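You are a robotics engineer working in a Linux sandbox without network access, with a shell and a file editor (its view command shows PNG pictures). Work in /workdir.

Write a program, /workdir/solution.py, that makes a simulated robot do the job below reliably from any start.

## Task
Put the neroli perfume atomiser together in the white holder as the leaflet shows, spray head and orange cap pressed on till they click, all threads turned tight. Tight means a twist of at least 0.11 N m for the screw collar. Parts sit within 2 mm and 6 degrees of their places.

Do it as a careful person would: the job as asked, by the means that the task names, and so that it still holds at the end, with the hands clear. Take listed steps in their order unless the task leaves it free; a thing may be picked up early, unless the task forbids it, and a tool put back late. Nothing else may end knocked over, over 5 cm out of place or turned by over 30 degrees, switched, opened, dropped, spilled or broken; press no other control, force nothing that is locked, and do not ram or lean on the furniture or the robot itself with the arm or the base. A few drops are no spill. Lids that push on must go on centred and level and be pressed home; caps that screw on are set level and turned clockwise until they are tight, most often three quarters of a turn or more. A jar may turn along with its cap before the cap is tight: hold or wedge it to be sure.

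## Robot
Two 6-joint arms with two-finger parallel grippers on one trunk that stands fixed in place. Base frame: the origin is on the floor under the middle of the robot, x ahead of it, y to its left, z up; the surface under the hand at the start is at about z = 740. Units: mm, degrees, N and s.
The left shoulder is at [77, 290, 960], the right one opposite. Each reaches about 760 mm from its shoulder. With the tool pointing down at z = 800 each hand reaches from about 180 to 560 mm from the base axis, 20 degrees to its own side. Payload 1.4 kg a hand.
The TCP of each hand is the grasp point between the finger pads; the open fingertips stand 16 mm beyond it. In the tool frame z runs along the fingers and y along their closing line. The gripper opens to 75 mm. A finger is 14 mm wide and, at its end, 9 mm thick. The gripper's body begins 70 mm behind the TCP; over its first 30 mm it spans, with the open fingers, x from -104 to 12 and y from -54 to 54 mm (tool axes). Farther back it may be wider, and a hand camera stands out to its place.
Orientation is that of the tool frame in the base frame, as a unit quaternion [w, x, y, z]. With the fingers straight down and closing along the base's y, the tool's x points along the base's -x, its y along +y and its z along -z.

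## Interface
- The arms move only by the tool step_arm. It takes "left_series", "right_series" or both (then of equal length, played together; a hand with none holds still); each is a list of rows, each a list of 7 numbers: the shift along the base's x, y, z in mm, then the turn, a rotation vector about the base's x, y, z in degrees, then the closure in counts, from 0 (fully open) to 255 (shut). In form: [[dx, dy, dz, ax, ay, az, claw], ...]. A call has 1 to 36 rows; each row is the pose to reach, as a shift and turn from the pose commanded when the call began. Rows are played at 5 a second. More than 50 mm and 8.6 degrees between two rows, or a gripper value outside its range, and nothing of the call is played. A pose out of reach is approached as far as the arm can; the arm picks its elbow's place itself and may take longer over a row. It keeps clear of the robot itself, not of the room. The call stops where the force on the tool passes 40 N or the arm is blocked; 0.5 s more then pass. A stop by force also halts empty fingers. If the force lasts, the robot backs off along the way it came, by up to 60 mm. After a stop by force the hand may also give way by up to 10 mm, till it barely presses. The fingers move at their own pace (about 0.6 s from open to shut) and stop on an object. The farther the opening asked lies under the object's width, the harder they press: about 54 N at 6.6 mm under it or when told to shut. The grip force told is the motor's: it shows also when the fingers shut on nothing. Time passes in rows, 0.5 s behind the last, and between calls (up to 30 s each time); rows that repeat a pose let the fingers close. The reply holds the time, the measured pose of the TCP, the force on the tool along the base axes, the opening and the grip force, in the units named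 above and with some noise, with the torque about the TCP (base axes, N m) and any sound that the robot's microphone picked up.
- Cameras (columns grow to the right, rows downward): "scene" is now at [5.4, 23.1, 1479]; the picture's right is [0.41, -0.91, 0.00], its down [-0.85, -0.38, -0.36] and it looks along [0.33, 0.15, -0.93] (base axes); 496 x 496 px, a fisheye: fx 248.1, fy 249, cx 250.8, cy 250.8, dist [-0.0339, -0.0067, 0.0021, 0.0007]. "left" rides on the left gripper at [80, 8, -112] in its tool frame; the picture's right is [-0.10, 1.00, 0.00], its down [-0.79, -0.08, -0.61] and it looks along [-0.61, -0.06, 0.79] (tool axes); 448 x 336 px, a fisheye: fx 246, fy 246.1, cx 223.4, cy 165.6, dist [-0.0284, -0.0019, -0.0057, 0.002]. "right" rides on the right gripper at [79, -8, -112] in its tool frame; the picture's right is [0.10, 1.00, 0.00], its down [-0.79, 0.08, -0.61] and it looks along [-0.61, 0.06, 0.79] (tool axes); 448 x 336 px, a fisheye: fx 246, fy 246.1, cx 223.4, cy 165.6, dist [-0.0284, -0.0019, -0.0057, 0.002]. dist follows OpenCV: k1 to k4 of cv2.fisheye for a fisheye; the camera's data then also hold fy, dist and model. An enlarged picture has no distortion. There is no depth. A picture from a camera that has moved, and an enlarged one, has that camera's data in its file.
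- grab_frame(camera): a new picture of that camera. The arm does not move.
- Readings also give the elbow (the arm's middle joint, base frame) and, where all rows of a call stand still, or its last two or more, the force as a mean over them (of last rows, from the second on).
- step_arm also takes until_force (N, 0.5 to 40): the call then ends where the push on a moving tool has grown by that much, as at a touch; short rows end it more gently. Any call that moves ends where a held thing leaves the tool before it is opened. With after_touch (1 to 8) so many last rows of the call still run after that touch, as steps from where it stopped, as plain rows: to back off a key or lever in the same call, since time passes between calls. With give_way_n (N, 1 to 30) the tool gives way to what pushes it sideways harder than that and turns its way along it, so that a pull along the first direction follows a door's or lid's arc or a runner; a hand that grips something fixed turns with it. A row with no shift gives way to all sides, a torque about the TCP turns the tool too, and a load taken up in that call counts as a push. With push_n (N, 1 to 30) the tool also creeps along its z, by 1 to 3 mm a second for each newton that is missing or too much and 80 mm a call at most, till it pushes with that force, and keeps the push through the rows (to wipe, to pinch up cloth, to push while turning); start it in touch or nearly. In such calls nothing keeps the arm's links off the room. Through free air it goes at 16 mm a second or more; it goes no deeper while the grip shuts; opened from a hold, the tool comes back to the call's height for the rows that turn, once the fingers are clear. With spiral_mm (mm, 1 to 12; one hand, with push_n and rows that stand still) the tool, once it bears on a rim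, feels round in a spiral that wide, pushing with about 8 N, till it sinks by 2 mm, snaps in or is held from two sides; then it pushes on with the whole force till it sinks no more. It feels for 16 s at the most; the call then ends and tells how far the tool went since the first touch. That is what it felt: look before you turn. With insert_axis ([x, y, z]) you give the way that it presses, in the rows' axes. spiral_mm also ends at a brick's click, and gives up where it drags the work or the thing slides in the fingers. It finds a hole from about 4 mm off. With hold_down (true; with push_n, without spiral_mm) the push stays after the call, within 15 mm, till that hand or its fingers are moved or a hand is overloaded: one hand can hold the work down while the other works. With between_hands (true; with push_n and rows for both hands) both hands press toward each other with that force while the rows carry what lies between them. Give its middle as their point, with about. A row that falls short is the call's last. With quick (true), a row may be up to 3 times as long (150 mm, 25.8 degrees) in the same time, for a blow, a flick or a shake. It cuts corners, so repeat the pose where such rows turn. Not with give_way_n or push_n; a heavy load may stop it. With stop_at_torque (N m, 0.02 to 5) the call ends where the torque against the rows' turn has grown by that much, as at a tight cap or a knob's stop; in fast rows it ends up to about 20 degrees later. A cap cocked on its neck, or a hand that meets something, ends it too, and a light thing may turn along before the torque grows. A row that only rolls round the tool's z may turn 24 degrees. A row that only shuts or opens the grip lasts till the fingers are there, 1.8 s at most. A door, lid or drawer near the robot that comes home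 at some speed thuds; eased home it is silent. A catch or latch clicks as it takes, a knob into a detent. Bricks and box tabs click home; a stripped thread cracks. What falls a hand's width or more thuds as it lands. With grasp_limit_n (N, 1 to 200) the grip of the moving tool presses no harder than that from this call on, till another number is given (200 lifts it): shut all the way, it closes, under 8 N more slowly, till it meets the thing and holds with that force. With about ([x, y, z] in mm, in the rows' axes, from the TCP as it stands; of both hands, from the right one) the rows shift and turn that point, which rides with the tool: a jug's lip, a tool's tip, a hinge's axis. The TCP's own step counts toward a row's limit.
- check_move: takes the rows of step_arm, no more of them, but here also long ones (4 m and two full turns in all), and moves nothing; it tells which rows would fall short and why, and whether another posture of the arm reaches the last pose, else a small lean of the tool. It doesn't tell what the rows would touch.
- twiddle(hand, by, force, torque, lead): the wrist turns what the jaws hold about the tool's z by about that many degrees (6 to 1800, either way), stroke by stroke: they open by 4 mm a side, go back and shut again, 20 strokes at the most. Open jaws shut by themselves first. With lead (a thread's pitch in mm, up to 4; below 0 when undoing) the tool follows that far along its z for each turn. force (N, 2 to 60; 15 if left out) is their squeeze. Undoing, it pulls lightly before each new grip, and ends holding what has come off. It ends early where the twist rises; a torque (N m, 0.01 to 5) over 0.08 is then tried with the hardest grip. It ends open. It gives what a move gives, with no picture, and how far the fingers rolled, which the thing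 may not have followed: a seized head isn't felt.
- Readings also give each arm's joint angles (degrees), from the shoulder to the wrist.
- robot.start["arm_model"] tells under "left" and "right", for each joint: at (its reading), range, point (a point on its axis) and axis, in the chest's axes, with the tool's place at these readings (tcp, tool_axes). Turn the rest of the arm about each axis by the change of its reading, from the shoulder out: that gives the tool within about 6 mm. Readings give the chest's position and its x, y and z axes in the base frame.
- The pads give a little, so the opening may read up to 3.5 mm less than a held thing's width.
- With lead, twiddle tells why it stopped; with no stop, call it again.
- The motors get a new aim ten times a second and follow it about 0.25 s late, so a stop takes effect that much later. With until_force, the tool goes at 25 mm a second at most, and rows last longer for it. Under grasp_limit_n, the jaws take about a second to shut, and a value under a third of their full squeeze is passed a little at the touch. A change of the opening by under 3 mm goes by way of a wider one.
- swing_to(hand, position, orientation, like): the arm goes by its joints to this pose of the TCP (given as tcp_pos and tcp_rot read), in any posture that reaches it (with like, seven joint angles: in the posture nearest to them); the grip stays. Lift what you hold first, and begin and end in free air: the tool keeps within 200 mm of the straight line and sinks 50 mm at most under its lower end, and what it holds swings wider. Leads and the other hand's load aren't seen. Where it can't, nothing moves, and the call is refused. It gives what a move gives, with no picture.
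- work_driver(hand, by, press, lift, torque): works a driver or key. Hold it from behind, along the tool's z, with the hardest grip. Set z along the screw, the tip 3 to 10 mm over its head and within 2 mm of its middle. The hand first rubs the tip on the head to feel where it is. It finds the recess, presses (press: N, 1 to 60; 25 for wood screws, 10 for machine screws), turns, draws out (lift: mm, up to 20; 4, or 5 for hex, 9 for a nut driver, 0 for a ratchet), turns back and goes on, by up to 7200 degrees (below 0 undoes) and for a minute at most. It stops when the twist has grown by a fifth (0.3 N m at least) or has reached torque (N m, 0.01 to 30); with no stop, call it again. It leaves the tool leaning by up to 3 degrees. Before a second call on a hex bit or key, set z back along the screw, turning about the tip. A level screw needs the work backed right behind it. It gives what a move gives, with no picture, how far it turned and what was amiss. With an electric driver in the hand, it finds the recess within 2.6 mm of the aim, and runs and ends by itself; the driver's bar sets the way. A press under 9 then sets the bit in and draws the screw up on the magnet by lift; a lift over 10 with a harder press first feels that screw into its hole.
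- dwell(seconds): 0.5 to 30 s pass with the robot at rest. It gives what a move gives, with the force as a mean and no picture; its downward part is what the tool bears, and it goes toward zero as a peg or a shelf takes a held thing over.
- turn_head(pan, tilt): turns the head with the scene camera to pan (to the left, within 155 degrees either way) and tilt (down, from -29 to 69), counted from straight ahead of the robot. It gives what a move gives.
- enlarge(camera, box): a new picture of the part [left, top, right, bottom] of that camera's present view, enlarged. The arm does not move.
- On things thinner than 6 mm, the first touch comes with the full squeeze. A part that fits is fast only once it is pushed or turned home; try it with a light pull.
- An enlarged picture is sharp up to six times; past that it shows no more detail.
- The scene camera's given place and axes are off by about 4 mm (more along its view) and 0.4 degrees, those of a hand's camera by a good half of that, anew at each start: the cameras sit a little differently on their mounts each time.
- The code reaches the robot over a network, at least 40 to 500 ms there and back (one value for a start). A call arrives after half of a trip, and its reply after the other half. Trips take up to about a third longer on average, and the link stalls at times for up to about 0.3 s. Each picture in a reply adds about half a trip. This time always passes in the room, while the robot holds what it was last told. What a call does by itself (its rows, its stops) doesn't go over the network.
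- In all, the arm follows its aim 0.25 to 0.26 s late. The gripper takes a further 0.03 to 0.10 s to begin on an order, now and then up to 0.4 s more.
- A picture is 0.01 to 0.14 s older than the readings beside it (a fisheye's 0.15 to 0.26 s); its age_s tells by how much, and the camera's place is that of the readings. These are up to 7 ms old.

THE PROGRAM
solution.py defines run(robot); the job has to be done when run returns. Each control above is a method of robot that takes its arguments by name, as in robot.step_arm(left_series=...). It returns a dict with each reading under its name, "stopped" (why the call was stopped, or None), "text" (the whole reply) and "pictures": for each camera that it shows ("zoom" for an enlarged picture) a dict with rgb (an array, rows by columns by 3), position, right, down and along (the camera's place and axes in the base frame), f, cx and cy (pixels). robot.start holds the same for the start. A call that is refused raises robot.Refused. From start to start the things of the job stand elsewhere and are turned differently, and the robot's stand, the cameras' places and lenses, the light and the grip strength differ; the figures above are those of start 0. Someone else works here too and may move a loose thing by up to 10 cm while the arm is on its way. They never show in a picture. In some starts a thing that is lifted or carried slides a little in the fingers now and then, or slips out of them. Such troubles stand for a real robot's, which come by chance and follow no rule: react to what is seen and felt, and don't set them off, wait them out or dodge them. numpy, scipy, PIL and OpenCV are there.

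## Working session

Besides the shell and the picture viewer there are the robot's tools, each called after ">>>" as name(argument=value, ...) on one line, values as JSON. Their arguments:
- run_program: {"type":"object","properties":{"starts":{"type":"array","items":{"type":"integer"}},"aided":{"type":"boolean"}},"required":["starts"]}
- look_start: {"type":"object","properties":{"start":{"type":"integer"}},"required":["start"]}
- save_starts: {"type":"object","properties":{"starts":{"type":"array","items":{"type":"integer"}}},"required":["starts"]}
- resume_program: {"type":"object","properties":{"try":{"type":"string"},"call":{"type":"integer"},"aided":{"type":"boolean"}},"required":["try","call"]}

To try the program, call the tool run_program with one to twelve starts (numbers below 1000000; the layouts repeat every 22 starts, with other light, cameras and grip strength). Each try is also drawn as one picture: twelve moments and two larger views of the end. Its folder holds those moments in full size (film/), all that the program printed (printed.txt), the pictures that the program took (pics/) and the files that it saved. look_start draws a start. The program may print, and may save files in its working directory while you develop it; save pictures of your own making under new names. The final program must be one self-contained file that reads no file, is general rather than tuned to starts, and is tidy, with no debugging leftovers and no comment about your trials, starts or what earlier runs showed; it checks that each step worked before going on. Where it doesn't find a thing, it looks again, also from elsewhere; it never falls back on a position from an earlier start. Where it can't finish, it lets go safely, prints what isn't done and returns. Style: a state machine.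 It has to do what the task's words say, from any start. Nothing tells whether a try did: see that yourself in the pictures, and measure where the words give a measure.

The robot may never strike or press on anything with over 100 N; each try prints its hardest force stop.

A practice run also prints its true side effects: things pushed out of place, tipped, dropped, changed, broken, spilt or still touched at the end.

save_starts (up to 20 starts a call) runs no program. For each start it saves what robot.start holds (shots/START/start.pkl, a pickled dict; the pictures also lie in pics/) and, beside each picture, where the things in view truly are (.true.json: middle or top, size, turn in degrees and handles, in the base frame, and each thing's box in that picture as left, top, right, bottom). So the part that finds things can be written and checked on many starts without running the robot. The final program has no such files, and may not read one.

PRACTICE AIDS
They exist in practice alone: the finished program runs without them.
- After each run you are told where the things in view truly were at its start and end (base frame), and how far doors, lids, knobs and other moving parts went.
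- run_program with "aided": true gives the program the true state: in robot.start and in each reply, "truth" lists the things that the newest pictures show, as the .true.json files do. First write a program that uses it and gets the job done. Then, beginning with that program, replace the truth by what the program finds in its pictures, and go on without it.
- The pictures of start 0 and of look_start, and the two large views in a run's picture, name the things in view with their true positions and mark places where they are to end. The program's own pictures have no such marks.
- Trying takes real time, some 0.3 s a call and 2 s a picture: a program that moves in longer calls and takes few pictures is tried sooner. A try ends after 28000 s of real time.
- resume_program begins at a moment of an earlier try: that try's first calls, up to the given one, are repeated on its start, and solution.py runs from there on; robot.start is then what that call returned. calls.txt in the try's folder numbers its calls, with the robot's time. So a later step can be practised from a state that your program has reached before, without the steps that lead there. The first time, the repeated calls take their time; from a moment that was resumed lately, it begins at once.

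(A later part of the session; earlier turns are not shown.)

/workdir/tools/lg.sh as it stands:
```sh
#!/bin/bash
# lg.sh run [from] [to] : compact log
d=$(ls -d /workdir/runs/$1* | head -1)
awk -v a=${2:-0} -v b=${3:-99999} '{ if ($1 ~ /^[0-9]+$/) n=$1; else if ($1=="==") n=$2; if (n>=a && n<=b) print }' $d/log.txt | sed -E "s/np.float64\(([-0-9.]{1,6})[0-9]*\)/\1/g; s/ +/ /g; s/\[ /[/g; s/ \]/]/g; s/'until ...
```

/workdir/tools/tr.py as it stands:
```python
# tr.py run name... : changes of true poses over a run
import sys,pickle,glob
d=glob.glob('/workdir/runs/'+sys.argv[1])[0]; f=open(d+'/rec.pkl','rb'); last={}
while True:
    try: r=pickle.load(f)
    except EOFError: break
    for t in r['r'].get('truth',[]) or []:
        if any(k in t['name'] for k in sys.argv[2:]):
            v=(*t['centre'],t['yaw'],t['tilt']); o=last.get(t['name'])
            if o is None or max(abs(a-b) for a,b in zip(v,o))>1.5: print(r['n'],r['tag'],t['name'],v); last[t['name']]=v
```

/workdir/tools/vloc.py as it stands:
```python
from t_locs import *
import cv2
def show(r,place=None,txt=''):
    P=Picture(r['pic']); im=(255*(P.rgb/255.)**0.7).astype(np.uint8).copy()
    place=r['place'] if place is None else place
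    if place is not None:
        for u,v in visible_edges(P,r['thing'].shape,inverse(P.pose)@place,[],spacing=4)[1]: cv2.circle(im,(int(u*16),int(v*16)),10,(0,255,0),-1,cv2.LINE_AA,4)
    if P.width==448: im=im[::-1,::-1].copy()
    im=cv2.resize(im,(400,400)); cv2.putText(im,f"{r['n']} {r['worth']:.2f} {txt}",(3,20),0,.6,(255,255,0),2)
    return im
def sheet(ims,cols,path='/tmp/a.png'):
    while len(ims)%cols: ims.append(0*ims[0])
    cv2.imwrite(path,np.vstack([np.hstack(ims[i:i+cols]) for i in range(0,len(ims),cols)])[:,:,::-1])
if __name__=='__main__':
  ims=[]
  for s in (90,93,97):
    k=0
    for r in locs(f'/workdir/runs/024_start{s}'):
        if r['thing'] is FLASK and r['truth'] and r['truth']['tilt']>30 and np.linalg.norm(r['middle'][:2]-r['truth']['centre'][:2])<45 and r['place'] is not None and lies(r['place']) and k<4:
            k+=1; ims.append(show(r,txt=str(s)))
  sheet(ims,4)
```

>>> run_program(starts=[123,118,188,193,203,189,194,187,192,190], aided=true)

```text
start 123: the program ran to its end; ended at 2098 s after 1248 calls; force stops 0; side effects: none; picture: runs/033_start123/film.png
truly, at the start (base frame, mm): neroli flask middle [323.0, -377.0, 780.0], turned 78.0 degrees; spray pump middle [572.0, -376.0, 797.0], turned -120.0 degrees; screw collar middle [483.0, -105.0, 748.0], turned 105.0 degrees; spray head middle [408.0, -234.0, 747.0], turned 54.0 degrees; perfume overcap middle [506.0, -499.0, 761.0], turned 157.0 degrees; pump holder middle [572.0, -376.0, 781.0], turned -120.0 degrees; red lipstick refill middle [659.0, -99.0, 779.0], turned -135.0 degrees
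truly, at the end (base frame, mm): neroli flask middle [491.0, -315.0, 788.0], turned -136.0 degrees; screw collar middle [491.0, -315.0, 826.0], turned 80.0 degrees; spray head middle [491.0, -315.0, 849.0], turned 42.0 degrees; perfume overcap middle [491.0, -315.0, 842.0], turned -10.0 degrees; supply carton middle [269.0, -813.0, 785.0], turned -131.0 degrees
DROP flask
54 carry the flask slipped in the fingers
185 approach what was taken for the flask is something else
209 approach what was taken for the flask is something else
285 approach what was taken for the flask is something else
499 grasp the pump slipped in the fingers
DROP pump
539 carry the pump slipped in the fingers
The collar is tight at 0.23 N m.
The spray head has clicked.
DROP orange cap
963 carry the orange cap slipped in the fingers
1044 set_down the orange cap slipped in the fingers
The orange cap has clicked.
Done: the atomiser is put together.

start 118: the program ran to its end; ended at 1227 s after 836 calls; force stops 0; side effects: none; picture: runs/033_start118/film.png
truly, at the start (base frame, mm): neroli flask middle [419.0, -185.0, 780.0], turned -133.0 degrees; spray pump middle [551.0, -310.0, 797.0], turned -144.0 degrees; screw collar middle [451.0, -433.0, 748.0], turned 5.0 degrees; spray head middle [392.0, -476.0, 747.0], turned 166.0 degrees; perfume overcap middle [371.0, -286.0, 761.0], turned -78.0 degrees; pump holder middle [551.0, -310.0, 781.0], turned -144.0 degrees; red lipstick refill middle [588.0, -99.0, 779.0], turned -135.0 degrees; leaflet middle [664.0, -452.0, 873.0], turned -139.0 degrees; orange lipstick refill middle [622.0, -65.0, 779.0], turned -135.0 degrees; pink lipstick refill middle [622.0, -133.0, 779.0], turned -135.0 degrees; refill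 holder middle [622.0, -99.0, 754.0], turned -135.0 degrees; purple lipstick refill middle [656.0, -99.0, 779.0], turned -135.0 degrees; cream header sign middle [686.0, -205.0, 795.0], turned -135.0 degrees
truly, at the end (base frame, mm): neroli flask middle [421.0, -315.0, 788.0], turned -135.0 degrees; screw collar middle [421.0, -315.0, 826.0], turned -44.0 degrees; spray head middle [420.0, -315.0, 849.0], turned -160.0 degrees; perfume overcap middle [421.0, -315.0, 842.0], turned -94.0 degrees; supply carton middle [198.0, -813.0, 785.0], turned -131.0 degrees
DROP flask
52 carry the flask slipped in the fingers
DROP pump
386 carry the pump slipped in the fingers
The collar is tight at 0.30 N m.
The spray head has clicked.
DROP orange cap
772 carry the orange cap slipped in the fingers
The orange cap has clicked.
Done: the atomiser is put together.

start 188: the program ran to its end; ended at 1790 s after 1169 calls; force stops 0; side effects: none; picture: runs/033_start188/film.png
truly, at the start (base frame, mm): neroli flask middle [613.0, -7.0, 780.0], turned 94.0 degrees; screw collar middle [454.0, -183.0, 748.0], turned 135.0 degrees; spray head middle [540.0, 39.0, 747.0], turned -53.0 degrees; perfume overcap middle [547.0, 91.0, 761.0], turned -71.0 degrees; orange lipstick refill middle [436.0, 344.0, 779.0], turned -90.0 degrees; red lipstick refill middle [436.0, 296.0, 779.0], turned -90.0 degrees; purple lipstick refill middle [484.0, 344.0, 779.0], turned -90.0 degrees; refill holder middle [460.0, 320.0, 754.0], turned -90.0 degrees; pink lipstick refill middle [484.0, 296.0, 779.0], turned -90.0 degrees; black tester stand middle [470.0, 640.0, 753.0], turned -90.0 degrees; cream header sign middle [580.0, 290.0, 795.0], turned -90.0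 degrees; slotted sign holder middle [580.0, 290.0, 749.0], turned -90.0 degrees
truly, at the end (base frame, mm): neroli flask middle [470.0, 25.0, 788.0], turned -90.0 degrees; screw collar middle [470.0, 25.0, 826.0], turned -158.0 degrees; spray head middle [469.0, 26.0, 849.0], turned -76.0 degrees; perfume overcap middle [470.0, 25.0, 842.0], turned 154.0 degrees; purple lipstick refill middle [484.0, 344.0, 779.0], turned -90.0 degrees; refill holder middle [460.0, 320.0, 754.0], turned -90.0 degrees; black tester stand middle [470.0, 640.0, 753.0], turned -90.0 degrees; cream header sign middle [580.0, 290.0, 795.0], turned -90.0 degrees
DROP flask
115 carry the flask slipped in the fingers
DROP pump
292 carry the pump slipped in the fingers
412 grasp the fingers didn't close on the pump
466 insert the right hand met something on its way
482 insert the right hand met something on its way
601 approach the collar isn't where it was seen
The collar is tight at 0.26 N m.
The spray head has clicked.
DROP orange cap
814 carry the orange cap slipped in the fingers
The orange cap has clicked.
Done: the atomiser is put together.

start 193: the program ran to its end; ended at 1182 s after 802 calls; force stops 0; side effects: none; picture: runs/033_start193/film.png
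truly, at the start (base frame, mm): neroli flask middle [484.0, -99.0, 780.0], turned -37.0 degrees; spray pump middle [541.0, 171.0, 797.0], turned -69.0 degrees; screw collar middle [472.0, 58.0, 748.0], turned 37.0 degrees; perfume overcap middle [590.0, -52.0, 761.0], turned -128.0 degrees; orange lipstick refill middle [486.0, 344.0, 779.0], turned -90.0 degrees; red lipstick refill middle [486.0, 296.0, 779.0], turned -90.0 degrees; purple lipstick refill middle [534.0, 344.0, 779.0], turned -90.0 degrees; refill holder middle [510.0, 320.0, 754.0], turned -90.0 degrees; black tester stand middle [520.0, 640.0, 753.0], turned -90.0 degrees; pink lipstick refill middle [534.0, 296.0, 779.0], turned -90.0 degrees
truly, at the end (base frame, mm): neroli flask middle [520.0, 25.0, 788.0], turned 90.0 degrees; spray pump middle [462.0, 252.0, 745.0], turned 100.0 degrees; screw collar middle [472.0, 58.0, 748.0], turned 37.0 degrees; spray head middle [574.0, 242.0, 747.0], turned 109.0 degrees; perfume overcap middle [590.0, -52.0, 761.0], turned -128.0 degrees; orange lipstick refill middle [493.0, 342.0, 779.0], turned -84.0 degrees; red lipstick refill middle [498.0, 294.0, 779.0], turned -84.0 degrees; purple lipstick refill middle [541.0, 347.0, 779.0], turned -84.0 degrees; refill holder middle [520.0, 320.0, 754.0], turned -84.0 degrees
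DROP flask
56 carry the flask slipped in the fingers
DROP pump
257 carry the pump slipped in the fingers
650 approach the left hand met something on its way
677 approach the left hand met something on its way
707 approach the left hand met something on its way
738 grasp the fingers met something beside the pump
766 approach the left hand met something on its way
792 approach the left hand met something on its way
798 survey 16 tries to find the pump failed
Not done: still to be fitted are the pump, the collar, the spray head, the orange cap.

start 203: the program ran to its end; ended at 1360 s after 808 calls; force stops 0; side effects: none; picture: runs/033_start203/film.png
truly, at the start (base frame, mm): neroli flask middle [452.0, -321.0, 780.0], turned 135.0 degrees; spray pump middle [559.0, -286.0, 797.0], turned -159.0 degrees; screw collar middle [324.0, -201.0, 748.0], turned -146.0 degrees; spray head middle [497.0, -406.0, 747.0], turned -167.0 degrees; perfume overcap middle [422.0, -438.0, 761.0], turned 30.0 degrees; red lipstick refill middle [553.0, -64.0, 779.0], turned -135.0 degrees; pump holder middle [559.0, -286.0, 781.0], turned -159.0 degrees; orange lipstick refill middle [587.0, -30.0, 779.0], turned -135.0 degrees; pink lipstick refill middle [587.0, -98.0, 779.0], turned -135.0 degrees; refill holder middle [587.0, -64.0, 754.0], turned -135.0 degrees; purple lipstick refill middle [621.0, -64.0, 779.0], turned -135.0 degrees; leaflet middle [645.0, -503.0, 873.0], turned -128.0 degrees; cream header sign middle [651.0, -170.0, 795.0], turned -135.0 degrees
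truly, at the end (base frame, mm): neroli flask middle [386.0, -279.0, 788.0], turned -135.0 degrees; screw collar middle [386.0, -279.0, 826.0], turned 178.0 degrees; spray head middle [385.0, -280.0, 849.0], turned -106.0 degrees; perfume overcap middle [386.0, -279.0, 842.0], turned 135.0 degrees; supply carton middle [163.0, -778.0, 785.0], turned -131.0 degrees
DROP flask
54 carry the flask slipped in the fingers
78 approach what was taken for the flask is something else
97 approach what was taken for the flask is something else
DROP pump
317 carry the pump slipped in the fingers
347 grasp the fingers didn't close on the pump
379 grasp the fingers didn't close on the pump
The collar is tight at 0.27 N m.
The spray head has clicked.
DROP orange cap
699 carry the orange cap slipped in the fingers
The orange cap has clicked.
Done: the atomiser is put together.

start 189: the program ran to its end; ended at 1139 s after 732 calls; force stops 0; side effects: none; picture: runs/033_start189/film.png
truly, at the start (base frame, mm): neroli flask middle [323.0, -377.0, 780.0], turned 78.0 degrees; spray pump middle [572.0, -376.0, 797.0], turned -120.0 degrees; screw collar middle [483.0, -105.0, 748.0], turned 105.0 degrees; spray head middle [408.0, -234.0, 747.0], turned 54.0 degrees; perfume overcap middle [506.0, -499.0, 761.0], turned 157.0 degrees; pump holder middle [572.0, -376.0, 781.0], turned -120.0 degrees; red lipstick refill middle [659.0, -99.0, 779.0], turned -135.0 degrees
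truly, at the end (base frame, mm): neroli flask middle [491.0, -315.0, 788.0], turned 44.0 degrees; spray pump middle [492.0, -315.0, 804.0], turned -109.0 degrees; screw collar middle [491.0, -315.0, 826.0], turned 78.0 degrees; spray head middle [492.0, -315.0, 849.0], turned 72.0 degrees; perfume overcap middle [506.0, -499.0, 761.0], turned 157.0 degrees; supply carton middle [269.0, -813.0, 785.0], turned -131.0 degrees
DROP flask
53 carry the flask slipped in the fingers
The collar is tight at 0.25 N m.
DROP spray head
574 carry the spray head slipped in the fingers
The spray head has clicked.
Not done: still to be fitted are the orange cap.

start 194: the program ran to its end; ended at 1085 s after 741 calls; force stops 0; side effects: none; picture: runs/033_start194/film.png
truly, at the start (base frame, mm): neroli flask middle [526.0, 20.0, 780.0], turned -88.0 degrees; spray pump middle [582.0, 103.0, 797.0], turned -79.0 degrees; screw collar middle [447.0, -110.0, 748.0], turned 172.0 degrees; perfume overcap middle [487.0, -164.0, 761.0], turned 37.0 degrees; red lipstick refill middle [436.0, 296.0, 779.0], turned -90.0 degrees; pink lipstick refill middle [484.0, 296.0, 779.0], turned -90.0 degrees; orange lipstick refill middle [436.0, 344.0, 779.0], turned -90.0 degrees; refill holder middle [460.0, 320.0, 754.0], turned -90.0 degrees; pump holder middle [582.0, 103.0, 781.0], turned -79.0 degrees; purple lipstick refill middle [484.0, 344.0, 779.0], turned -90.0 degrees; cream header sign middle [580.0, 290.0, 795.0], turned -90.0 degrees
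truly, at the end (base frame, mm): neroli flask middle [470.0, 25.0, 788.0], turned -90.0 degrees; spray pump middle [470.0, 25.0, 804.0], turned -102.0 degrees; screw collar middle [470.0, 25.0, 826.0], turned -167.0 degrees; spray head middle [470.0, 25.0, 849.0], turned -50.0 degrees; perfume overcap middle [487.0, -164.0, 761.0], turned 37.0 degrees; orange lipstick refill middle [436.0, 344.0, 779.0], turned -90.0 degrees; red lipstick refill middle [436.0, 296.0, 779.0], turned -90.0 degrees; purple lipstick refill middle [484.0, 344.0, 779.0], turned -90.0 degrees; refill holder middle [460.0, 320.0, 754.0], turned -90.0 degrees; pink lipstick refill middle [484.0, 296.0, 779.0], turned -90.0 degrees; black tester stand middle [470.0, 640.0, 753.0], turned -90.0 degrees
DROP flask
62 carry the flask slipped in the fingers
The collar is tight at 0.21 N m.
461 approach the spray head isn't where it was seen
DROP spray head
499 carry the spray head slipped in the fingers
624 carry the spray head slipped in the fingers
The spray head has clicked.
Not done: still to be fitted are the orange cap.

start 187: the program ran to its end; ended at 472 s after 365 calls; force stops 0; side effects: none; picture: runs/033_start187/film.png
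truly, at the start (base frame, mm): neroli flask middle [527.0, -97.0, 780.0], turned 42.0 degrees; spray pump middle [475.0, 158.0, 797.0], turned -85.0 degrees; screw collar middle [405.0, -62.0, 748.0], turned -25.0 degrees; spray head middle [400.0, 9.0, 747.0], turned 146.0 degrees; perfume overcap middle [575.0, 60.0, 761.0], turned 112.0 degrees; pump holder middle [475.0, 158.0, 781.0], turned -85.0 degrees; red lipstick refill middle [436.0, 296.0, 779.0], turned -90.0 degrees; orange lipstick refill middle [436.0, 344.0, 779.0], turned -90.0 degrees; pink lipstick refill middle [484.0, 296.0, 779.0], turned -90.0 degrees; refill holder middle [460.0, 320.0, 754.0], turned -90.0 degrees; purple lipstick refill middle [484.0, 344.0, 779.0], turned -90.0 degrees; cream header sign middle [580.0, 290.0, 795.0], turned -90.0 degrees; slotted sign holder middle [580.0, 290.0, 749.0], turned -90.0 degrees
truly, at the end (base frame, mm): neroli flask middle [470.0, 25.0, 788.0], turned 89.0 degrees; spray pump middle [470.0, 24.0, 804.0], turned -111.0 degrees; screw collar middle [470.0, 25.0, 826.0], turned -72.0 degrees; spray head middle [400.0, 9.0, 747.0], turned 146.0 degrees; perfume overcap middle [575.0, 60.0, 761.0], turned 112.0 degrees; orange lipstick refill middle [436.0, 344.0, 779.0], turned -90.0 degrees; red lipstick refill middle [436.0, 296.0, 779.0], turned -90.0 degrees; purple lipstick refill middle [484.0, 344.0, 779.0], turned -90.0 degrees; refill holder middle [460.0, 320.0, 754.0], turned -90.0 degrees; black tester stand middle [470.0, 640.0, 753.0], turned -90.0 degrees; pump holder middle [477.0, 158.0, 781.0], turned -85.0 degrees; cream header sign middle [580.0, 290.0, 795.0], turned -90.0 degrees
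DROP flask
55 carry the flask slipped in the fingers
DROP collar
226 carry the collar slipped in the fingers
The collar is tight at 0.24 N m.
Not done: still to be fitted are the spray head, the orange cap.

start 192: the program ran to its end; ended at 570 s after 334 calls; force stops 0; side effects: none; picture: runs/033_start192/film.png
truly, at the start (base frame, mm): neroli flask middle [425.0, -421.0, 780.0], turned 61.0 degrees; screw collar middle [279.0, -409.0, 748.0], turned -52.0 degrees; spray head middle [459.0, -369.0, 747.0], turned 54.0 degrees; perfume overcap middle [411.0, -333.0, 761.0], turned -172.0 degrees; supply carton middle [163.0, -778.0, 785.0], turned -131.0 degrees; pump holder middle [477.0, -225.0, 781.0], turned -148.0 degrees; red lipstick refill middle [553.0, -64.0, 779.0], turned -135.0 degrees; orange lipstick refill middle [587.0, -30.0, 779.0], turned -135.0 degrees; pink lipstick refill middle [587.0, -98.0, 779.0], turned -135.0 degrees; refill holder middle [587.0, -64.0, 754.0], turned -135.0 degrees; purple lipstick refill middle [621.0, -64.0, 779.0], turned -135.0 degrees; supply carton middle [354.0, -856.0, 795.0], turned -141.0 degrees; cream header sign middle [651.0, -170.0, 795.0], turned -135.0 degrees
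truly, at the end (base frame, mm): neroli flask middle [385.0, -279.0, 788.0], turned 43.0 degrees; spray pump middle [385.0, -279.0, 804.0], turned -164.0 degrees; screw collar middle [385.0, -279.0, 826.0], turned -70.0 degrees; spray head middle [459.0, -369.0, 747.0], turned 54.0 degrees; perfume overcap middle [411.0, -333.0, 761.0], turned -172.0 degrees; supply carton middle [163.0, -778.0, 785.0], turned -131.0 degrees
DROP flask
55 carry the flask slipped in the fingers
DROP collar
214 carry the collar slipped in the fingers
The collar is tight at 0.21 N m.
Not done: still to be fitted are the spray head, the orange cap.

start 190: the program ran to its end; ended at 1071 s after 710 calls; force stops 0; side effects: none; picture: runs/033_start190/film.png
truly, at the start (base frame, mm): neroli flask middle [471.0, -157.0, 780.0], turned 43.0 degrees; spray pump middle [527.0, -194.0, 797.0], turned -131.0 degrees; screw collar middle [404.0, -412.0, 748.0], turned 46.0 degrees; spray head middle [496.0, -317.0, 747.0], turned 75.0 degrees; perfume overcap middle [551.0, -290.0, 761.0], turned 103.0 degrees; pump holder middle [527.0, -194.0, 781.0], turned -131.0 degrees
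truly, at the end (base frame, mm): neroli flask middle [456.0, -279.0, 788.0], turned -136.0 degrees; spray pump middle [456.0, -279.0, 804.0], turned -139.0 degrees; screw collar middle [456.0, -279.0, 826.0], turned 76.0 degrees; perfume overcap middle [456.0, -279.0, 842.0], turned -83.0 degrees; supply carton middle [233.0, -778.0, 785.0], turned -131.0 degrees
DROP flask
53 carry the flask slipped in the fingers
The collar is tight at 0.21 N m.
The spray head has clicked.
DROP orange cap
554 carry the orange cap slipped in the fingers
The orange cap has clicked.
Done: the atomiser is put together.
```

```bash
cd /workdir; tools/py tools/nar.py 033_start193 250 800 | cut -c1-260 | head -70; tools/py tools/tr.py 033_start193 "spray pump" "refill holder" | cut -c1-200 | head -40
```

```text
carry@251 | DROP pump [492.6 208.1 956.9] 0.00
   TROUBLE the pump slipped in the fingers
regain@257 survey@260. | 272 loc (([485.7 262.5 749.6]) 7 84) 0.88 ([456 256 745] 94 84)
   272 likeliest of 1 in 1 views (([485.7 262.5 749.7]) 7 84)
plan@272 | plan (181.1 'left' G(0 8 hold=0) -121.8 1.6 ([460. 140])) tilt 83.6
   shove (82 'left' Shove(yaw=600 0 way=330 aside=-4 length=48)) 139.6
approach@273 | 276 loc (([484.1 266.6 753]) 8 81) 0.84 ([456 256 745] 94 84)
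   276 likeliest of 2 in 2 views (([483.7 267  754.1]) 9 80)
shove@282 survey@300. | 314 loc (([486.4 263.1 749.1]) 7 84) 0.85 ([456 256 745] 94 84)
   314 likeliest of 1 in 1 views (([486.2 263  749.4]) 7 84)
plan@314 | plan (181.2 'left' G(0 8 hold=0) -121.8 1.9 ([460. 140])) tilt 83.9
   shove (78.1 'left' Shove(yaw=600 0 way=330 aside=-4 length=48)) 139.6
approach@315 | 318 loc (([485.3 265.6 752.6]) 8 81) 0.83 ([456 256 745] 94 84)
   318 likeliest of 2 in 2 views (([484.6 266.2 754.1]) 9 80)
shove@323 survey@341. | 355 loc (([485.6 262.6 749.6]) 7 84) 0.89 ([456 256 745] 94 84)
   355 likeliest of 1 in 1 views (([485.6 262.6 749.7]) 7 84)
plan@355 | plan (181.1 'left' G(0 8 hold=0) -121.8 1.6 ([460. 140])) tilt 83.6
   shove (77 'left' Shove(yaw=600 0 way=330 aside=0 length=48)) 139.6
approach@356 | 359 loc (([483.9 265.3 753.3]) 9 81) 0.82 ([456 256 745] 94 84)
   359 likeliest of 2 in 2 views (([483.4 265.7 754.4]) 9 80)
shove@364 survey@382. | 396 loc (([485.7 262.7 749.5]) 7 84) 0.89 ([456 256 745] 94 84)
   396 likeliest of 1 in 1 views (([485.6 262.6 749.7]) 7 84)
plan@396 | plan (181.1 'left' G(0 8 hold=0) -121.8 1.6 ([460. 140])) tilt 83.6
   shove (77 'left' Shove(yaw=600 0 way=330 aside=0 length=48)) 139.6
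approach@397 | 400 loc (([483.9 264.3 753.5]) 9 81) 0.80 ([456 256 745] 94 84)
   400 likeliest of 2 in 2 views (([483.3 264.8 754.8]) 9 80)
shove@406 survey@423. | 437 loc (([485.8 262.7 749.4]) 7 84) 0.87 ([456 256 745] 94 84)
   437 likeliest of 1 in 1 views (([485.6 262.6 749.7]) 7 84)
plan@437 | plan (181.1 'left' G(0 8 hold=0) -121.8 1.6 ([460. 140])) tilt 83.6
   shove (77.1 'left' Shove(yaw=600 0 way=330 aside=0 length=48)) 139.6
approach@438 | 441 loc (([484.1 263.9 753.5]) 9 81) 0.80 ([456 256 745] 94 84)
   441 likeliest of 3 in 2 views (([483.6 264.3 754.7]) 9 80)
shove@446 survey@464. | 478 loc (([485.7 262.7 749.4]) 7 84) 0.87 ([456 256 745] 94 84)
   478 likeliest of 1 in 1 views (([485.6 262.7 749.7]) 7 84)
plan@478 | plan (181.1 'left' G(0 8 hold=0) -121.8 1.6 ([460. 140])) tilt 83.6
   shove (76.9 'left' Shove(yaw=600 0 way=330 aside=0 length=48)) 139.6
approach@479 | 482 loc (([484  264.4 753.7]) 9 80) 0.79 ([456 256 745] 94 84)
   482 likeliest of 2 in 2 views (([483.4 265  755.2]) 9 79)
shove@488 survey@506. | 520 loc (([485.7 262.6 749.6]) 7 84) 0.88 ([456 256 745] 94 84)
   520 likeliest of 1 in 1 views (([485.7 262.7 749.5]) 7 84)
plan@520 | plan (181.1 'left' G(0 8 hold=0) -121.8 1.7 ([460. 140])) tilt 83.7
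   shove (77 'left' Shove(yaw=600 0 way=330 aside=0 length=48)) 139.6
approach@521 | 524 loc (([484.3 263.2 753.2]) 9 81) 0.81 ([456 256 745] 94 84)
   524 likeliest of 3 in 2 views (([483.8 263.5 754.1]) 9 80)
shove@529 survey@547. | 561 loc (([486.3 263.1 749.2]) 7 84) 0.86 ([456 256 745] 94 84)
   561 likeliest of 2 in 1 views (([486.3 263.1 749.3]) 7 84)
plan@561 | plan (181.2 'left' G(0 8 hold=0) -121.8 1.9 ([460. 140])) tilt 83.9
   shove (74.3 'left' Shove(yaw=420 40 way=330 aside=-4 length=48)) 139.6
approach@562 | 564 loc (([478.1 255.8 751.4]) 4 82) 0.57 ([456 256 745] 94 84)
   564 likeliest of 9 in 2 views (([479.5 257.5 750]) 5 83)
shove@569 survey@586. | 599 loc (([491.3 262.3 749.2]) 12 84) 0.86 ([462 253 745] 99 84)
   599 likeliest of 1 in 1 views (([491.2 262.2 749.3]) 12 84)
plan@599 | plan (181.2 'left' G(0 8 hold=0) -121.8 1.9 ([460. 140])) tilt 83.9
   shove (73 'left' Shove(yaw=600 0 way=330 aside=-4 length=48)) 139.7
approach@600 | 604 loc (([493.2 261.8 749.3]) 12 84) 0.68 ([462 253 745] 99 84)
   604 likeliest of 2 in 2 views (([492.6 262.8 751.8]) 13 82)
shove@608 survey@625. | 639 loc (([559.8 290.2 748.8]) 11 84) 0.30 ([462 252 745] 100 84)
   640 loc (([491.4 261.7 749.4]) 13 84) 0.91 ([462 252 745] 100 84)
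   640 likeliest of 1 in 1 views (([491.3 261.6 749.6]) 13 84)
plan@640 | plan (181.2 'left' G(0 8 hold=0) -121.8 1.7 ([460. 140])) tilt 83.7
   shove (143.2 'left' Shove(yaw=285 0 way=15 aside=0 length=22)) 139.7
approach@641 | 644 loc (([488.5 261.8 753.2]) 13 81) 0.73 ([462 252 745] 100 84)
   644 likeliest of 3 in 2 views (([487.9 261.7 754.7]) 13 80)
   TROUBLE the left hand met something on its way
regain@650 survey@657 | 662 loc (([491.4 261.7 749.7]) 13 84) 0.88 ([462 252 745] 100 84)
   662 likeliest of 2 in 2 views (([491.6 261.8 749.4]) 13 84)
plan@669 | plan (187 'left' G(0 0 hold=0) -129.1 -6.2 ([420. 100])) tilt 83.8
   shove (143.5 'left' Shove(yaw=285 0 way=15 aside=0 length=22)) 140
approach@670 | 673 loc (([489.8 262.3 752.1]) 13 82) 0.71 ([462 252 745] 100 84)
   673 likeliest of 4 in 3 views (([489.4 262.2 753.7]) 13 80)
0 None spray pump (541.0, 171.0, 797.0, -69.0, 0)
0 None refill holder (510.0, 320.0, 754.0, -90.0, 0)
247 grasp spray pump (540.0, 172.0, 805.0, -69.0, 0)
248 grasp spray pump (543.0, 171.0, 831.0, -69.0, 0)
249 grasp spray pump (541.0, 171.0, 856.0, -69.0, 0)
250 grasp spray pump (540.0, 172.0, 879.0, -69.0, 0)
252 carry spray pump (541.0, 172.0, 890.0, -69.0, 0)
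253 carry spray pump (539.0, 173.0, 909.0, -69.0, 0)
254 carry spray pump (480.0, 220.0, 916.0, -72.0, 30)
255 carry spray pump (456.0, 256.0, 745.0, 94.0, 84)
292 shove refill holder (516.0, 320.0, 754.0, -86.0, 0)
498 shove refill holder (518.0, 320.0, 754.0, -85.0, 0)
578 shove spray pump (462.0, 253.0, 745.0, 99.0, 84)
735 approach refill holder (520.0, 320.0, 754.0, -84.0, 0)
```

```bash
cd /workdir; cat src/g_plan.py
```

```text
# ---------------------------------------------------------------- choosing a hand and a grip

LEANS = (0, 8, 15, 22, 29, 35, 40, 45, 51)
BACKWARD_LEANS = (-33, -26, -14)
CARRY_Z = 868.0
SPARE, SHUT = 7.0, 2.0

# A grip on a part: the hand's yaw from where the part faces and its lean; of a fallen part, whether it takes only
# the upper side, and where along its axis.
Grip = collections.namedtuple("Grip", "yaw lean shallow hold", defaults=(False, 0))
# A push with the shut fingers: the hand's yaw and lean, the push's heading from where the part faces, how far the
# fingers are to the left of the part's middle, and how far the part is to go.
Shove = collections.namedtuple("Shove", "yaw lean way aside length")
# A hand takes the part with a grip and, with a yaw and a lean, fits it or else sets it down on a spot of the table.
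Plan = collections.namedtuple("Plan", "cost hand grip yaw lean spot")
# The first half of such a plan: its cost, that of the hand's nearness to the table at this lean, and how the part then rests.
Opening = collections.namedtuple("Opening", "cost at_table hand grip held width lean rest")


def tips_level(axes):
    """How high the lowest point of the fingertips is over the TCP."""
    return min((axes @ (x, 0, FINGER_TIP_Z))[2] for x in (FINGER_NEAR_X, FINGER_LEVELS[0][1]))


def tool_on(part, place, yaw, lean):
    """The tool's pose that grips the upright part at this place."""
    axes = hand_axes(yaw, lean)
    pad = axes @ (1 + max(lean, 0) / 30, 0, FINGER_TIP_Z - part.pad_depth)
    return pose(place[:3, 3] + (-pad[0], -pad[1], part.tip_height - tips_level(axes)), axes)


def way_of(place, shove):
    return turn(Z * (facing(place) + shove.way)) @ X


def tool_behind(part, place, shove):
    """The tool's pose in which the shut fingers stand just behind the part, ready to push it."""
    axes, way, middle = hand_axes(facing(place) + shove.yaw, shove.lean), way_of(place, shove), carry(place, Z * part.holds[0])
    low, high = part.levels(place)
    fingers = hand_points(SHUT) @ axes.T + Z * (low + 3.5 - tips_level(axes))
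    ahead = (fingers[fingers[:, 2] < high + 2] @ way).max() + ((middle - carry(place, part.corners())) @ way).max() + 3
    left = np.cross(Z, way)
    point = middle - ahead * way + left * (shove.aside - FINGER_TIP_Z * axes[:, 2] @ left)
    return pose((*point[:2], low + 3.5 - tips_level(axes)), axes)


def tool_for(part, place, grip):
    """The tool's pose for this grip on the part, however that lies."""
    if isinstance(grip, Shove):
        return tool_behind(part, place, grip)
    if stands(place):
        return tool_on(part, place, facing(place) + grip.yaw, grip.lean)
    axes = hand_axes(facing(place) + grip.yaw, grip.lean)
    point = carry(place, Z * (grip.hold or part.holds[0])) - axes[:, 2] * (FINGER_TIP_Z - part.pad_depth)
    point += axes[:, 1] * (axes[:, 1] @ (carry(place, part.middle) - point))
    low, high = part.levels(place)
    point[2] = max(point[2], low + 3.5 - tips_level(axes), grip.shallow * (high - 13 - tips_level(axes)))
    return pose(point, axes)


def grip_widths(part, place, tool):
    """The least and the greatest width at which these fingers may stop on the part."""
    line = place[:3, :3].T @ tool[:3, 1]
    along = int(np.abs(line).argmax())
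    widest = (2 * part.half_size[0], 2 * part.half_size[1], np.ptp(part.span))[along]
    if part.period or along == 2:
        return widest, widest
    return part.grip_width, part.grip_width if stands(place) else widest


def opening_for(part, place, grip):
    return SHUT if isinstance(grip, Shove) else grip_widths(part, place, tool_for(part, place, grip))[1] + 2 * SPARE


class Clearance:
    """How high things stand at each spot of the table: for sure, and then perhaps within a few margins.

    The head sees the other things from one side only, so that they seem longer along its line of sight than they are.
    """

    MARGINS = (2, 6, 12, 22)
    ALONG_SIGHT = cell_of([GRID + reach * unit(GRID) for reach in (-18, 0, 18)])

    def __init__(self, others, places):
        known = np.zeros_like(others)
        for thing, place in places.items():
            for block in blocks_of(thing):
                points = carry(place, block)
                known = np.maximum(known, footprint(points) * np.float32(points[:, 2].max()))
        sure = np.maximum(others[self.ALONG_SIGHT[..., 0], self.ALONG_SIGHT[..., 1]].min(axis=0), np.minimum(others, TABLE_Z + 24))
        self.maps = np.array([np.maximum(known, sure)]
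                             + [cv2.dilate(np.maximum(known, others), disc(margin / CELL)) for margin in self.MARGINS])

    def gaps(self, points):
        """For each map, the least height of these points over what is below them."""
        cells = cell_of(points)
        return (points[:, 2] - self.maps[:, cells[:, 0], cells[:, 1]]).min(axis=1)

    def cost(self, tool, width):
        """A price for how near the hand comes to things; the farther from the TCP, the less sure is a point's height."""
        points = hand_points(round(width))
        placed = carry(tool, points) - 0.04 * np.outer(np.hypot(points[:, 0], points[:, 2]), Z)
        return float(np.array([100, 22, 12, 4, 0.7]) @ (self.gaps(placed) < 1.5))

    def hidden_share(self, eye, points):
        """The share of the points that things on the table hide from the eye."""
        rays = points[:, None] + (eye - points)[:, None] * np.linspace(0.04, 0.9, 30)[None, :, None]
        cells = cell_of(rays)
        return float((rays[..., 2] < self.maps[0][cells[..., 0], cells[..., 1]] - 1).any(axis=1).mean())


def posture_cost(side, tools):
    room = min(posture(side, tool)[2] for tool in tools)
    return 50 / room if room > 3 else 150 - room


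def view_pose(side, tool):
    """A pose back along the fingers from this one, at carrying height."""
    return eased(side, tool, lambda view: view @ pose(Z * max(CARRY_Z + 20 - view[2, 3], 40) / view[2, 2]))


def set_down_pose(part, held, yaw, lean, spot):
    """The tool's pose in which the part, held like this, touches the table at the spot."""
    return part.resting(hand_axes(yaw, lean) @ held[:3, :3], spot) @ inverse(held)


def pitch_of(held, lean):
    """By how much more a hand must lean to hold the part upright; None if it holds the part by its ends."""
    axis = hand_axes(0, lean) @ held[:3, 2]
    return None if abs(axis[1]) > 0.7 else np.degrees(np.arctan2(axis[0], axis[2]))


class Planner:
    """Chooses how to bring a part to the work: at once, or by way of a spot where it is set down a better way."""

    DETOUR = 6.0

    def __init__(self, hands, part, places, fitted, others, spots):
        self.hands, self.part, self.holder = hands, part, places[HOLDER]
        rest = {thing: place for thing, place in places.items() if thing is not part}
        self.on_table = Clearance(others, rest)
        self.at_work = Clearance(others, {thing: place for thing, place in rest.items() if thing not in fitted})
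        self.on_bare_table = Clearance(np.full_like(others, TABLE_Z), {})
        away = np.linalg.norm(spots - self.holder[:2, 3], axis=1)
        cells = cell_of(spots)
        crowded = cv2.dilate(self.on_table.maps[-1], disc(20 / CELL))[cells[:, 0], cells[:, 1]] > TABLE_Z + 1
        self.spots = spots[(away > 100) & (away < 330) & ~crowded]

    @staticmethod
    def cost(hand, tool, width, clearance, lift, seen=None):
        """The price of a pose of the hand, from which it must be able to rise by lift and to see some points."""
        askew = wrap(heading(tool[:3, 1]) - 90 - heading(tool[:3, 3] - arm_base(hand.side)))
        if abs(askew) > 120:
            return 1000.0
        cost = posture_cost(hand.side, [tool, raised(tool, lift)]) + (askew / 70) ** 2
        if cost < 100:
            cost += min(posture_cost(hand.side, [raised(tool, max(lift, CARRY_Z - tool[2, 3]))]), 8) / 2
            gaps = (gap_between(tool, shunned) for shunned in hand.shunned)
            cost += sum(6 * np.exp(-(angle / 20) ** 2) for distance, angle in gaps if distance < 190)
            cost += clearance.cost(tool, width)
            if seen is not None:
                cost += 8 * clearance.hidden_share(carry(raised(tool, 15), hand.mount[:3, 3]), seen)
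        return cost

    def picks(self, place, leans, step=12, clearance=None):
        """For each hand, lean and kind of grip on the part, the cheapest grip: its cost, hand, grip, tool and opening."""
        part = self.part
        if lies(place):
            kinds = [(0,), (180,)] + ([(90, 270)] if np.ptp(part.span) < 55 else [])
        else:
            kinds = [(90, 270), (0, 180)] if part.period else [range(0, 360, step)]
        seen = carry(place, part.corners() * (0.9, 0.9, 0) + Z * (part.span[1] / 3 if stands(place) else part.holds[0]))
        depths, holds = ((False, True), part.holds) if lies(place) and part is FLASK else ((False,), (0,))
        for hand, lean, yaws, shallow, hold in itertools.product(self.hands, leans, kinds, depths, holds):
            options = []
            for grip in (Grip(yaw, lean, shallow, hold) for yaw in yaws):
                tool = tool_for(part, place, grip)
                width = grip_widths(part, place, tool)[1] + 2 * SPARE
                cost = self.cost(hand, tool, width, clearance or self.on_table, np.abs(part.span).max() + 15, seen)
                options.append((cost + 3 * shallow + holds.index(hold), hand, grip, tool, width))
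            yield min(options, key=lambda option: option[0])

    def easiest(self, place):
        return min(self.picks(place, LEANS, 6), key=lambda option: option[0])

    def outlook(self, place):
        """Roughly what it costs to bring the part from this place to the work."""
        return min([plan.cost for plan in self.direct(place)] + [self.easiest(place)[0] + 2 * self.DETOUR])

    def fit(self, hand, held, width, lean, step=12):
        """The cheapest yaw for fitting the part, held like this, and its cost."""
        part = self.part
        yaws = range(0, 360, step)
        if part.period:
            yaws = heading(self.holder[:3, 0]) - heading(hand_axes(0, lean) @ held[:3, 0]) + np.array([0, 180])
        rim = carry(self.holder, HOLDER.corners()[4:] + 2 * Z)
        options = []
        for yaw in yaws:
            axes = hand_axes(yaw, lean)
            tool = pose(self.holder[:3, 3] + Z * part.seat - axes @ held[:3, 3], axes)
            options.append((self.cost(hand, tool, width, self.at_work, part.clear - part.seat + 15, rim), yaw))
        cost, yaw = min(options)
        return cost + ((lean - 15) / 16) ** 2 + 1.2 * max(abs(lean) - 38, 0) + 4 * (part is FLASK and width < 50), yaw

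    def direct(self, place, leans=LEANS, step=12):
        """Plans that take the part straight to the work; a part that can stand must stand for that."""
        for cost, hand, grip, tool, width in self.picks(place, leans, step) if stands(place) or self.part is PUMP else ():
            held = inverse(tool) @ place
            pitch = pitch_of(held, grip.lean)
            if cost < 500 and pitch is not None and -40 < grip.lean + pitch < 54:
                extra, yaw = self.fit(hand, held, width, grip.lean + pitch, step)
                yield Plan(cost + extra, hand, grip, yaw, grip.lean + pitch, None)

    def turns(self, held, lean):
        """Ways to set the part down no less upright than it is.

        Each is the hand's lean, the lean that would leave the part exactly at rest, and a price for what it has to rock.
        """
        pitch = pitch_of(held, lean)
        if pitch is None:
            yield lean, lean, 0
            return
        for aim in (0, 90, -90, 180):
            if abs(aim) < abs(pitch) + 45 and (aim or self.part is not PUMP):
                exact = lean + wrap(pitch - aim)
                slack = 0.6 * (90 - self.part.tipping if abs(aim) == 90 else self.part.tipping)
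                for taken in {np.clip(exact, *limits) for limits in ((-34, 50), (-24, 42), (-12, 34))}:
                    if abs(exact - taken) <= slack:
                        yield taken, exact, 6 * ((exact - taken) / slack) ** 2

    def openings(self, place, leans, step):
        """Ways to take the part and to lean it for setting it down, the best first."""
        found = []
        for cost, hand, grip, tool, width in self.picks(place, leans, step):
            held = inverse(tool) @ place
            for lean, exact, price in self.turns(held, grip.lean) if cost < 500 else ():
                low = self.on_bare_table.cost(set_down_pose(self.part, held, 0, lean, (400, 0)), width)
                rest = hand_axes(0, exact) @ held[:3, :3]
                found.append(Opening(cost + price + (lean / 40) ** 2, low, hand, grip, held, width, lean, rest))
        return sorted(found, key=lambda opening: opening.cost + opening.at_table)

    def remainder(self, place):
        """Roughly what the job will still cost with the part at rest like this."""
        if stands(place) or self.part is PUMP:
            leans = (15, 29) if stands(place) else (51,)
            return min((plan.cost for plan in self.direct(place, leans, 36)), default=1000)
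        cost = next((opening.cost + opening.at_table for opening in self.openings(place, (-26, 40, 51), 36)
                     if tilt_of(opening.rest) < tilt_of(place) - 45), 1000)
        return (cost + self.DETOUR + 8) * (1 if lies(place) else 2)

    def set_downs(self, hand, held, width, lean):
        """For some yaws of a hand that leans so, the cheapest spot: its cost, the yaw and the spot."""
        base = arm_base(hand.side)[:2]
        spots = [spot for spot in self.spots if 220 < np.linalg.norm(spot - base) < 520]
        for askew in range(-100, 101, 25):
            options = []
            for spot in spots:
                yaw = heading(spot - base) + askew
                tool = set_down_pose(self.part, held, yaw, lean, spot)
                cost = self.cost(hand, tool, width, self.on_table, 60)
                cost += 50 * (self.on_table.gaps(carry(tool @ held, self.part.corners()))[3] < -3)
                options.append((cost + np.linalg.norm(spot - self.holder[:2, 3]) / 150, yaw, spot))
            yield from sorted(options, key=lambda option: option[0])[:2]

    def detours(self, place):
        """Plans that set the part down on the table first."""
        tried = collections.Counter()
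        for cost, _, hand, grip, held, width, lean, rest in self.openings(place, LEANS + BACKWARD_LEANS, 6):
            quarter_turns = round(tilt_of(rest) / 90)
            tried[quarter_turns] += 1
            if tried[quarter_turns] <= 3:
                for extra, yaw, spot in self.set_downs(hand, held, width, lean):
                    if extra < 100:
                        after = self.remainder(self.part.resting(turn(Z * yaw) @ rest, spot))
                        yield Plan(cost + extra + self.DETOUR + after, hand, grip, yaw, lean, spot)

    def shoves(self, place):
        """Plans that push the part along the table; their cost includes that of a grip where it then lies."""
        part = self.part
        middle, corners = carry(place, part.middle), carry(place, part.corners())
        foot = np.c_[(corners - 3.5 * unit(corners - middle))[:, :2], np.full(len(corners), part.levels(place)[0] + 4)]
        for way, length in itertools.product(range(0, 360, 15), (22, 48)):
            shift = length * way_of(place, Shove(0, 0, way, 0, length))
            now, *on_the_way, there = (self.on_table.gaps(foot + share * shift)[0] for share in (0, 0.4, 0.7, 1))
            if there < 0 or min(on_the_way) < min(now, 0):
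                continue
            options = []
            for hand, yaw, lean, aside in itertools.product(self.hands, (90, 180, 270), (0, 15, 29, 40), (-4, 0, 4)):
                shove = Shove(way + yaw, lean, way, aside, length)
                tool = tool_behind(part, place, shove)
                cost = self.cost(hand, tool, SHUT, self.on_table, 30) + abs(aside) / 2 + lean / 20
                if cost < 60:
                    cost += max(self.on_table.cost(pose(share * shift) @ tool, SHUT) for share in (0.6, 1.15)) / 2
                options.append((cost, hand, shove))
            cost, hand, shove = min(options, key=lambda option: option[0])
            if cost < 60:
                yield Plan(cost + length / 15 + self.pick_cost(pose(shift) @ place), hand, shove, None, None, None)

    def pick_cost(self, place):
        return min(option[0] for option in self.picks(place, (0, 15, 29, 45), 15))

    def best(self, place):
        """The cheapest plan for the part at this place, on the table or on the work."""
        if stands(place) and np.linalg.norm((place - self.holder)[:2, 3]) < 8:
            plans = [Plan(cost + ((grip.lean - 15) / 16) ** 2, hand, grip, facing(place) + grip.yaw, grip.lean, None)
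                     for cost, hand, grip, _, _ in self.picks(place, LEANS, clearance=self.at_work)]
        else:
            plans = list(self.direct(place))
            if min((plan.cost for plan in plans), default=1000) > 2 * self.DETOUR:
                plans += [*self.direct(place, step=4), *self.detours(place)]
        return min(plans, key=lambda plan: plan.cost, default=None)

    def view_of_work(self, hand):
        """A pose from which the hand's camera has the holder well in view."""
        rim = carry(self.holder, HOLDER.corners()[4:] + 2 * Z)
        tools = [tool_on(COLLAR, raised(self.holder, 60), yaw, lean) for yaw in range(0, 360, 12) for lean in (15, 29, 40)]
        return view_pose(hand.side, min(tools, key=lambda tool: self.cost(hand, tool, 73, self.at_work, 60, rim)))

    def search_pose(self, hand, target, askew):
        """A pose high over the table from which the hand's camera looks aslant at the target."""
        yaw = heading(target - arm_base(hand.side)) + askew
        return eased(hand.side, pose(np.r_[target[:2], CARRY_Z + 60] - turn(Z * yaw) @ (120, 0, 0), hand_axes(yaw, 15)))


def stroke_yaws(hand, place, lean, first, clearance):
    """The yaws, clockwise from the first, through which the hand can turn the collar."""
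    yaws = []
    for yaw in first - np.arange(0, 151, 5):
        tool = tool_on(COLLAR, place, yaw, lean)
        if posture(hand.side, hand.reading_at(tool))[2] < 14 or clearance.cost(tool, 40) > 10:
            break
        yaws.append(yaw)
    return yaws


def plan_strokes(hand, place, clearance):
    """The lean and the yaws of a long stroke for screwing the collar."""
    bearing = heading(place[:3, 3] - arm_base(hand.side))
    options = [(lean, stroke_yaws(hand, place, lean, bearing + first, clearance))
               for lean in LEANS[1:-1] for first in (75, 60, 45, 30, 15, 0)]
    return max(options, key=lambda option: len(option[1]) - option[0] / 3)
```

```bash
cd /workdir; ls runs/033_start193/ov_27* runs/033_start193/ov_28*; tools/lg.sh 033_start193 280 300 | cut -c1-210; cat tools/vl.py | head -30
```

```text
runs/033_start193/ov_277_0.jpg
runs/033_start193/ov_282_0.jpg
runs/033_start193/ov_282_1.jpg
 280 l 5x[62.9 2.3 -3.2 0.4 19. 2.8 248.2] -> [411.9 286.5 910.9] F[-2.5 0.2 -0.7] T[0.04, -0.02, 0.0] w3.4 g0.0
 281 l 5x[-1.8 -1.7 -123.3 0. 0.3 0. 248.2] -> [412.8 283.3 789.6] F[1.4 -0.4 -0.1] T[0.03, 0.04, -0.02] w3.4 g0.0
 282 fit pump s=0.53 n=270 d=[1.2 1.8 -0.1 -1.2 -0. -0.] sig=[1.8 3. 3. 2. 1.1 1.1] f=661 dist=177
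 282 fit pump s=0.52 n=266 d=[2.1 1.2 -0.4 -1. 0.2 0.] sig=[3.1 3.9 3.9 2.1 1.2 1.2] f=661 dist=177
== 282 shove pump t=824 rss=326 cpu=89
 283 l 2x[0.9 1.9 -5.2 -0.1 -0.2 1.5 248.2] {uf: 12} -> [412. 284.8 783.8] F[-0.5 0.7 0.8] T[0.0, 0.0, -0.04] w3.4 g0.1
 284 l 2x[-1.7 0.4 -6.7 0.1 0.2 -0.1 248.2] {uf: 12} -> [410.9 285.4 776.8] F[-0.5 0.2 1.2] T[-0.01, 0.01, -0.02] w3.4 g0.1
 285 l 2x[-0. -0.7 -6.9 0.1 -0. -0.1 248.2] {uf: 12} -> [411.7 285. 770.2] F[0. -0.5 -0.3] T[0.01, 0.02, -0.03] w3.4 g0.1
 286 l 2x[-0. -0.3 -6.6 0. -0. -0. 248.2] {uf: 12} -> [411. 284.7 762.3] F[-0.3 1. 0.7] T[-0.02, -0.01, -0.01] w3.4 g0.0
 287 l 1x[-0. -0. -4.3 0. -0. 0. 248.2] {uf: 12} -> [410.9 284. 758.8] F[0. -0.5 0.1] T[0.02, 0.06, -0.02] w3.4 g0.1
 288 l 5x[11.8 -4.5 1.5 -0. -0.1 -0.1 248.2] {uf: 10} -> [421.7 281.6 760.1] F[-1. 0. 1.1] T[0.01, 0.01, 0.0] w3.4 g0.1
 289 l 5x[9.9 -3.9 0.1 -0. -0. -0. 248.2] {uf: 10} -> [432.2 278.1 759.6] F[-0.2 -0.6 0.4] T[-0.01, 0.01, 0.0] w3.4 g0.0
 290 l 4x[10. -3.7 0.1 -0. -0. -0. 248.2] {uf: 10} -> [442.5 274.6 759.1] F[-2.4 0.4 0.8] T[-0.01, -0.04, 0.0] w3.4 g0.0
 291 l 4x[10. -3.7 0.1 -0. -0. -0. 248.2] {uf: 10} -> [449.8 272.1 759.1] F[1. 0.6 -0.3] T[-0.03, 0.02, -0.03] w3.1 g0.1
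 292 l 5x[10. -3.7 0.1 -0. -0. -0. 248.2] {uf: 10} -> [457.5 268.6 758.9] F[-1.4 1. 0.] T[0.03, 0.0, -0.02] w3.1 g0.2
 293 l 3x[-9.1 4.9 0.9 0. 0.6 0. 248.2] -> [452.1 271.6 758.2] F[0.8 -1. 1.2] T[0.01, -0.04, 0.03] w3.1 g0.1
 294 l 3x[0. 0. 0. 0. 0. 0. 244.5] -> [452. 271.6 758.2] F[0.5 -0.5 0.1] T[-0.01, -0.03, 0.0] w3.1 g0.1
 295 l 2x[1.6 0.7 10.9 0. 0.1 0.2 244.5] -> [451.2 272.1 767.] F[-0.2 0.1 -1.4] T[-0.01, -0.01, -0.04] w3.0 g0.0
 296 l 5x[0.2 -0.4 23.7 -0. -0.1 -0. 244.5] -> [451.4 270.7 789.8] F[-0.1 -0.1 -1.] T[0.03, -0.03, -0.02] w3.0 g0.1
 297 l 5x[-0.1 1.5 23.7 0. -0.1 0.1 244.5] -> [452.6 271.7 813.3] F[0.3 -0.1 -0.4] T[0.01, 0.02, 0.03] w3.0 g0.0
 298 l 5x[-0. -0.2 24.9 0. -0.2 -0. 244.5] -> [454.5 270.8 840.9] F[1.4 -0.2 0.1] T[-0.06, 0.05, -0.04] w3.0 g0.0
 299 l 5x[-1. 0.8 27.2 -0.1 0.1 0.1 244.5] -> [452. 273. 868.] F[-0.6 -0.1 -1.] T[-0.03, -0.01, 0.03] w3.0 g0.0
 300 l 5x[-0.5 -1.5 24.9 -0. -0. -0.1 244.5] -> [452. 272.3 891.] F[-0.2 0.2 -0.3] T[0.01, 0.0, -0.01] w3.0 g0.2
== 300 survey pump t=856 rss=326 cpu=89
# vl.py run:start:n ... -> sheet of the locate pictures
from vloc import *
import sys
ims=[]
for a in sys.argv[2:]:
    run,s,n=a.split(':'); ns=[int(x) for x in n.split(',')]
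    for r in locs(f'/workdir/runs/{run}_start{s}'):
        if r['n'] in ns: ns.remove(r['n']); ims.append(show(r,txt=s))
        if not ns: break
sheet(ims,int(sys.argv[1]))
```

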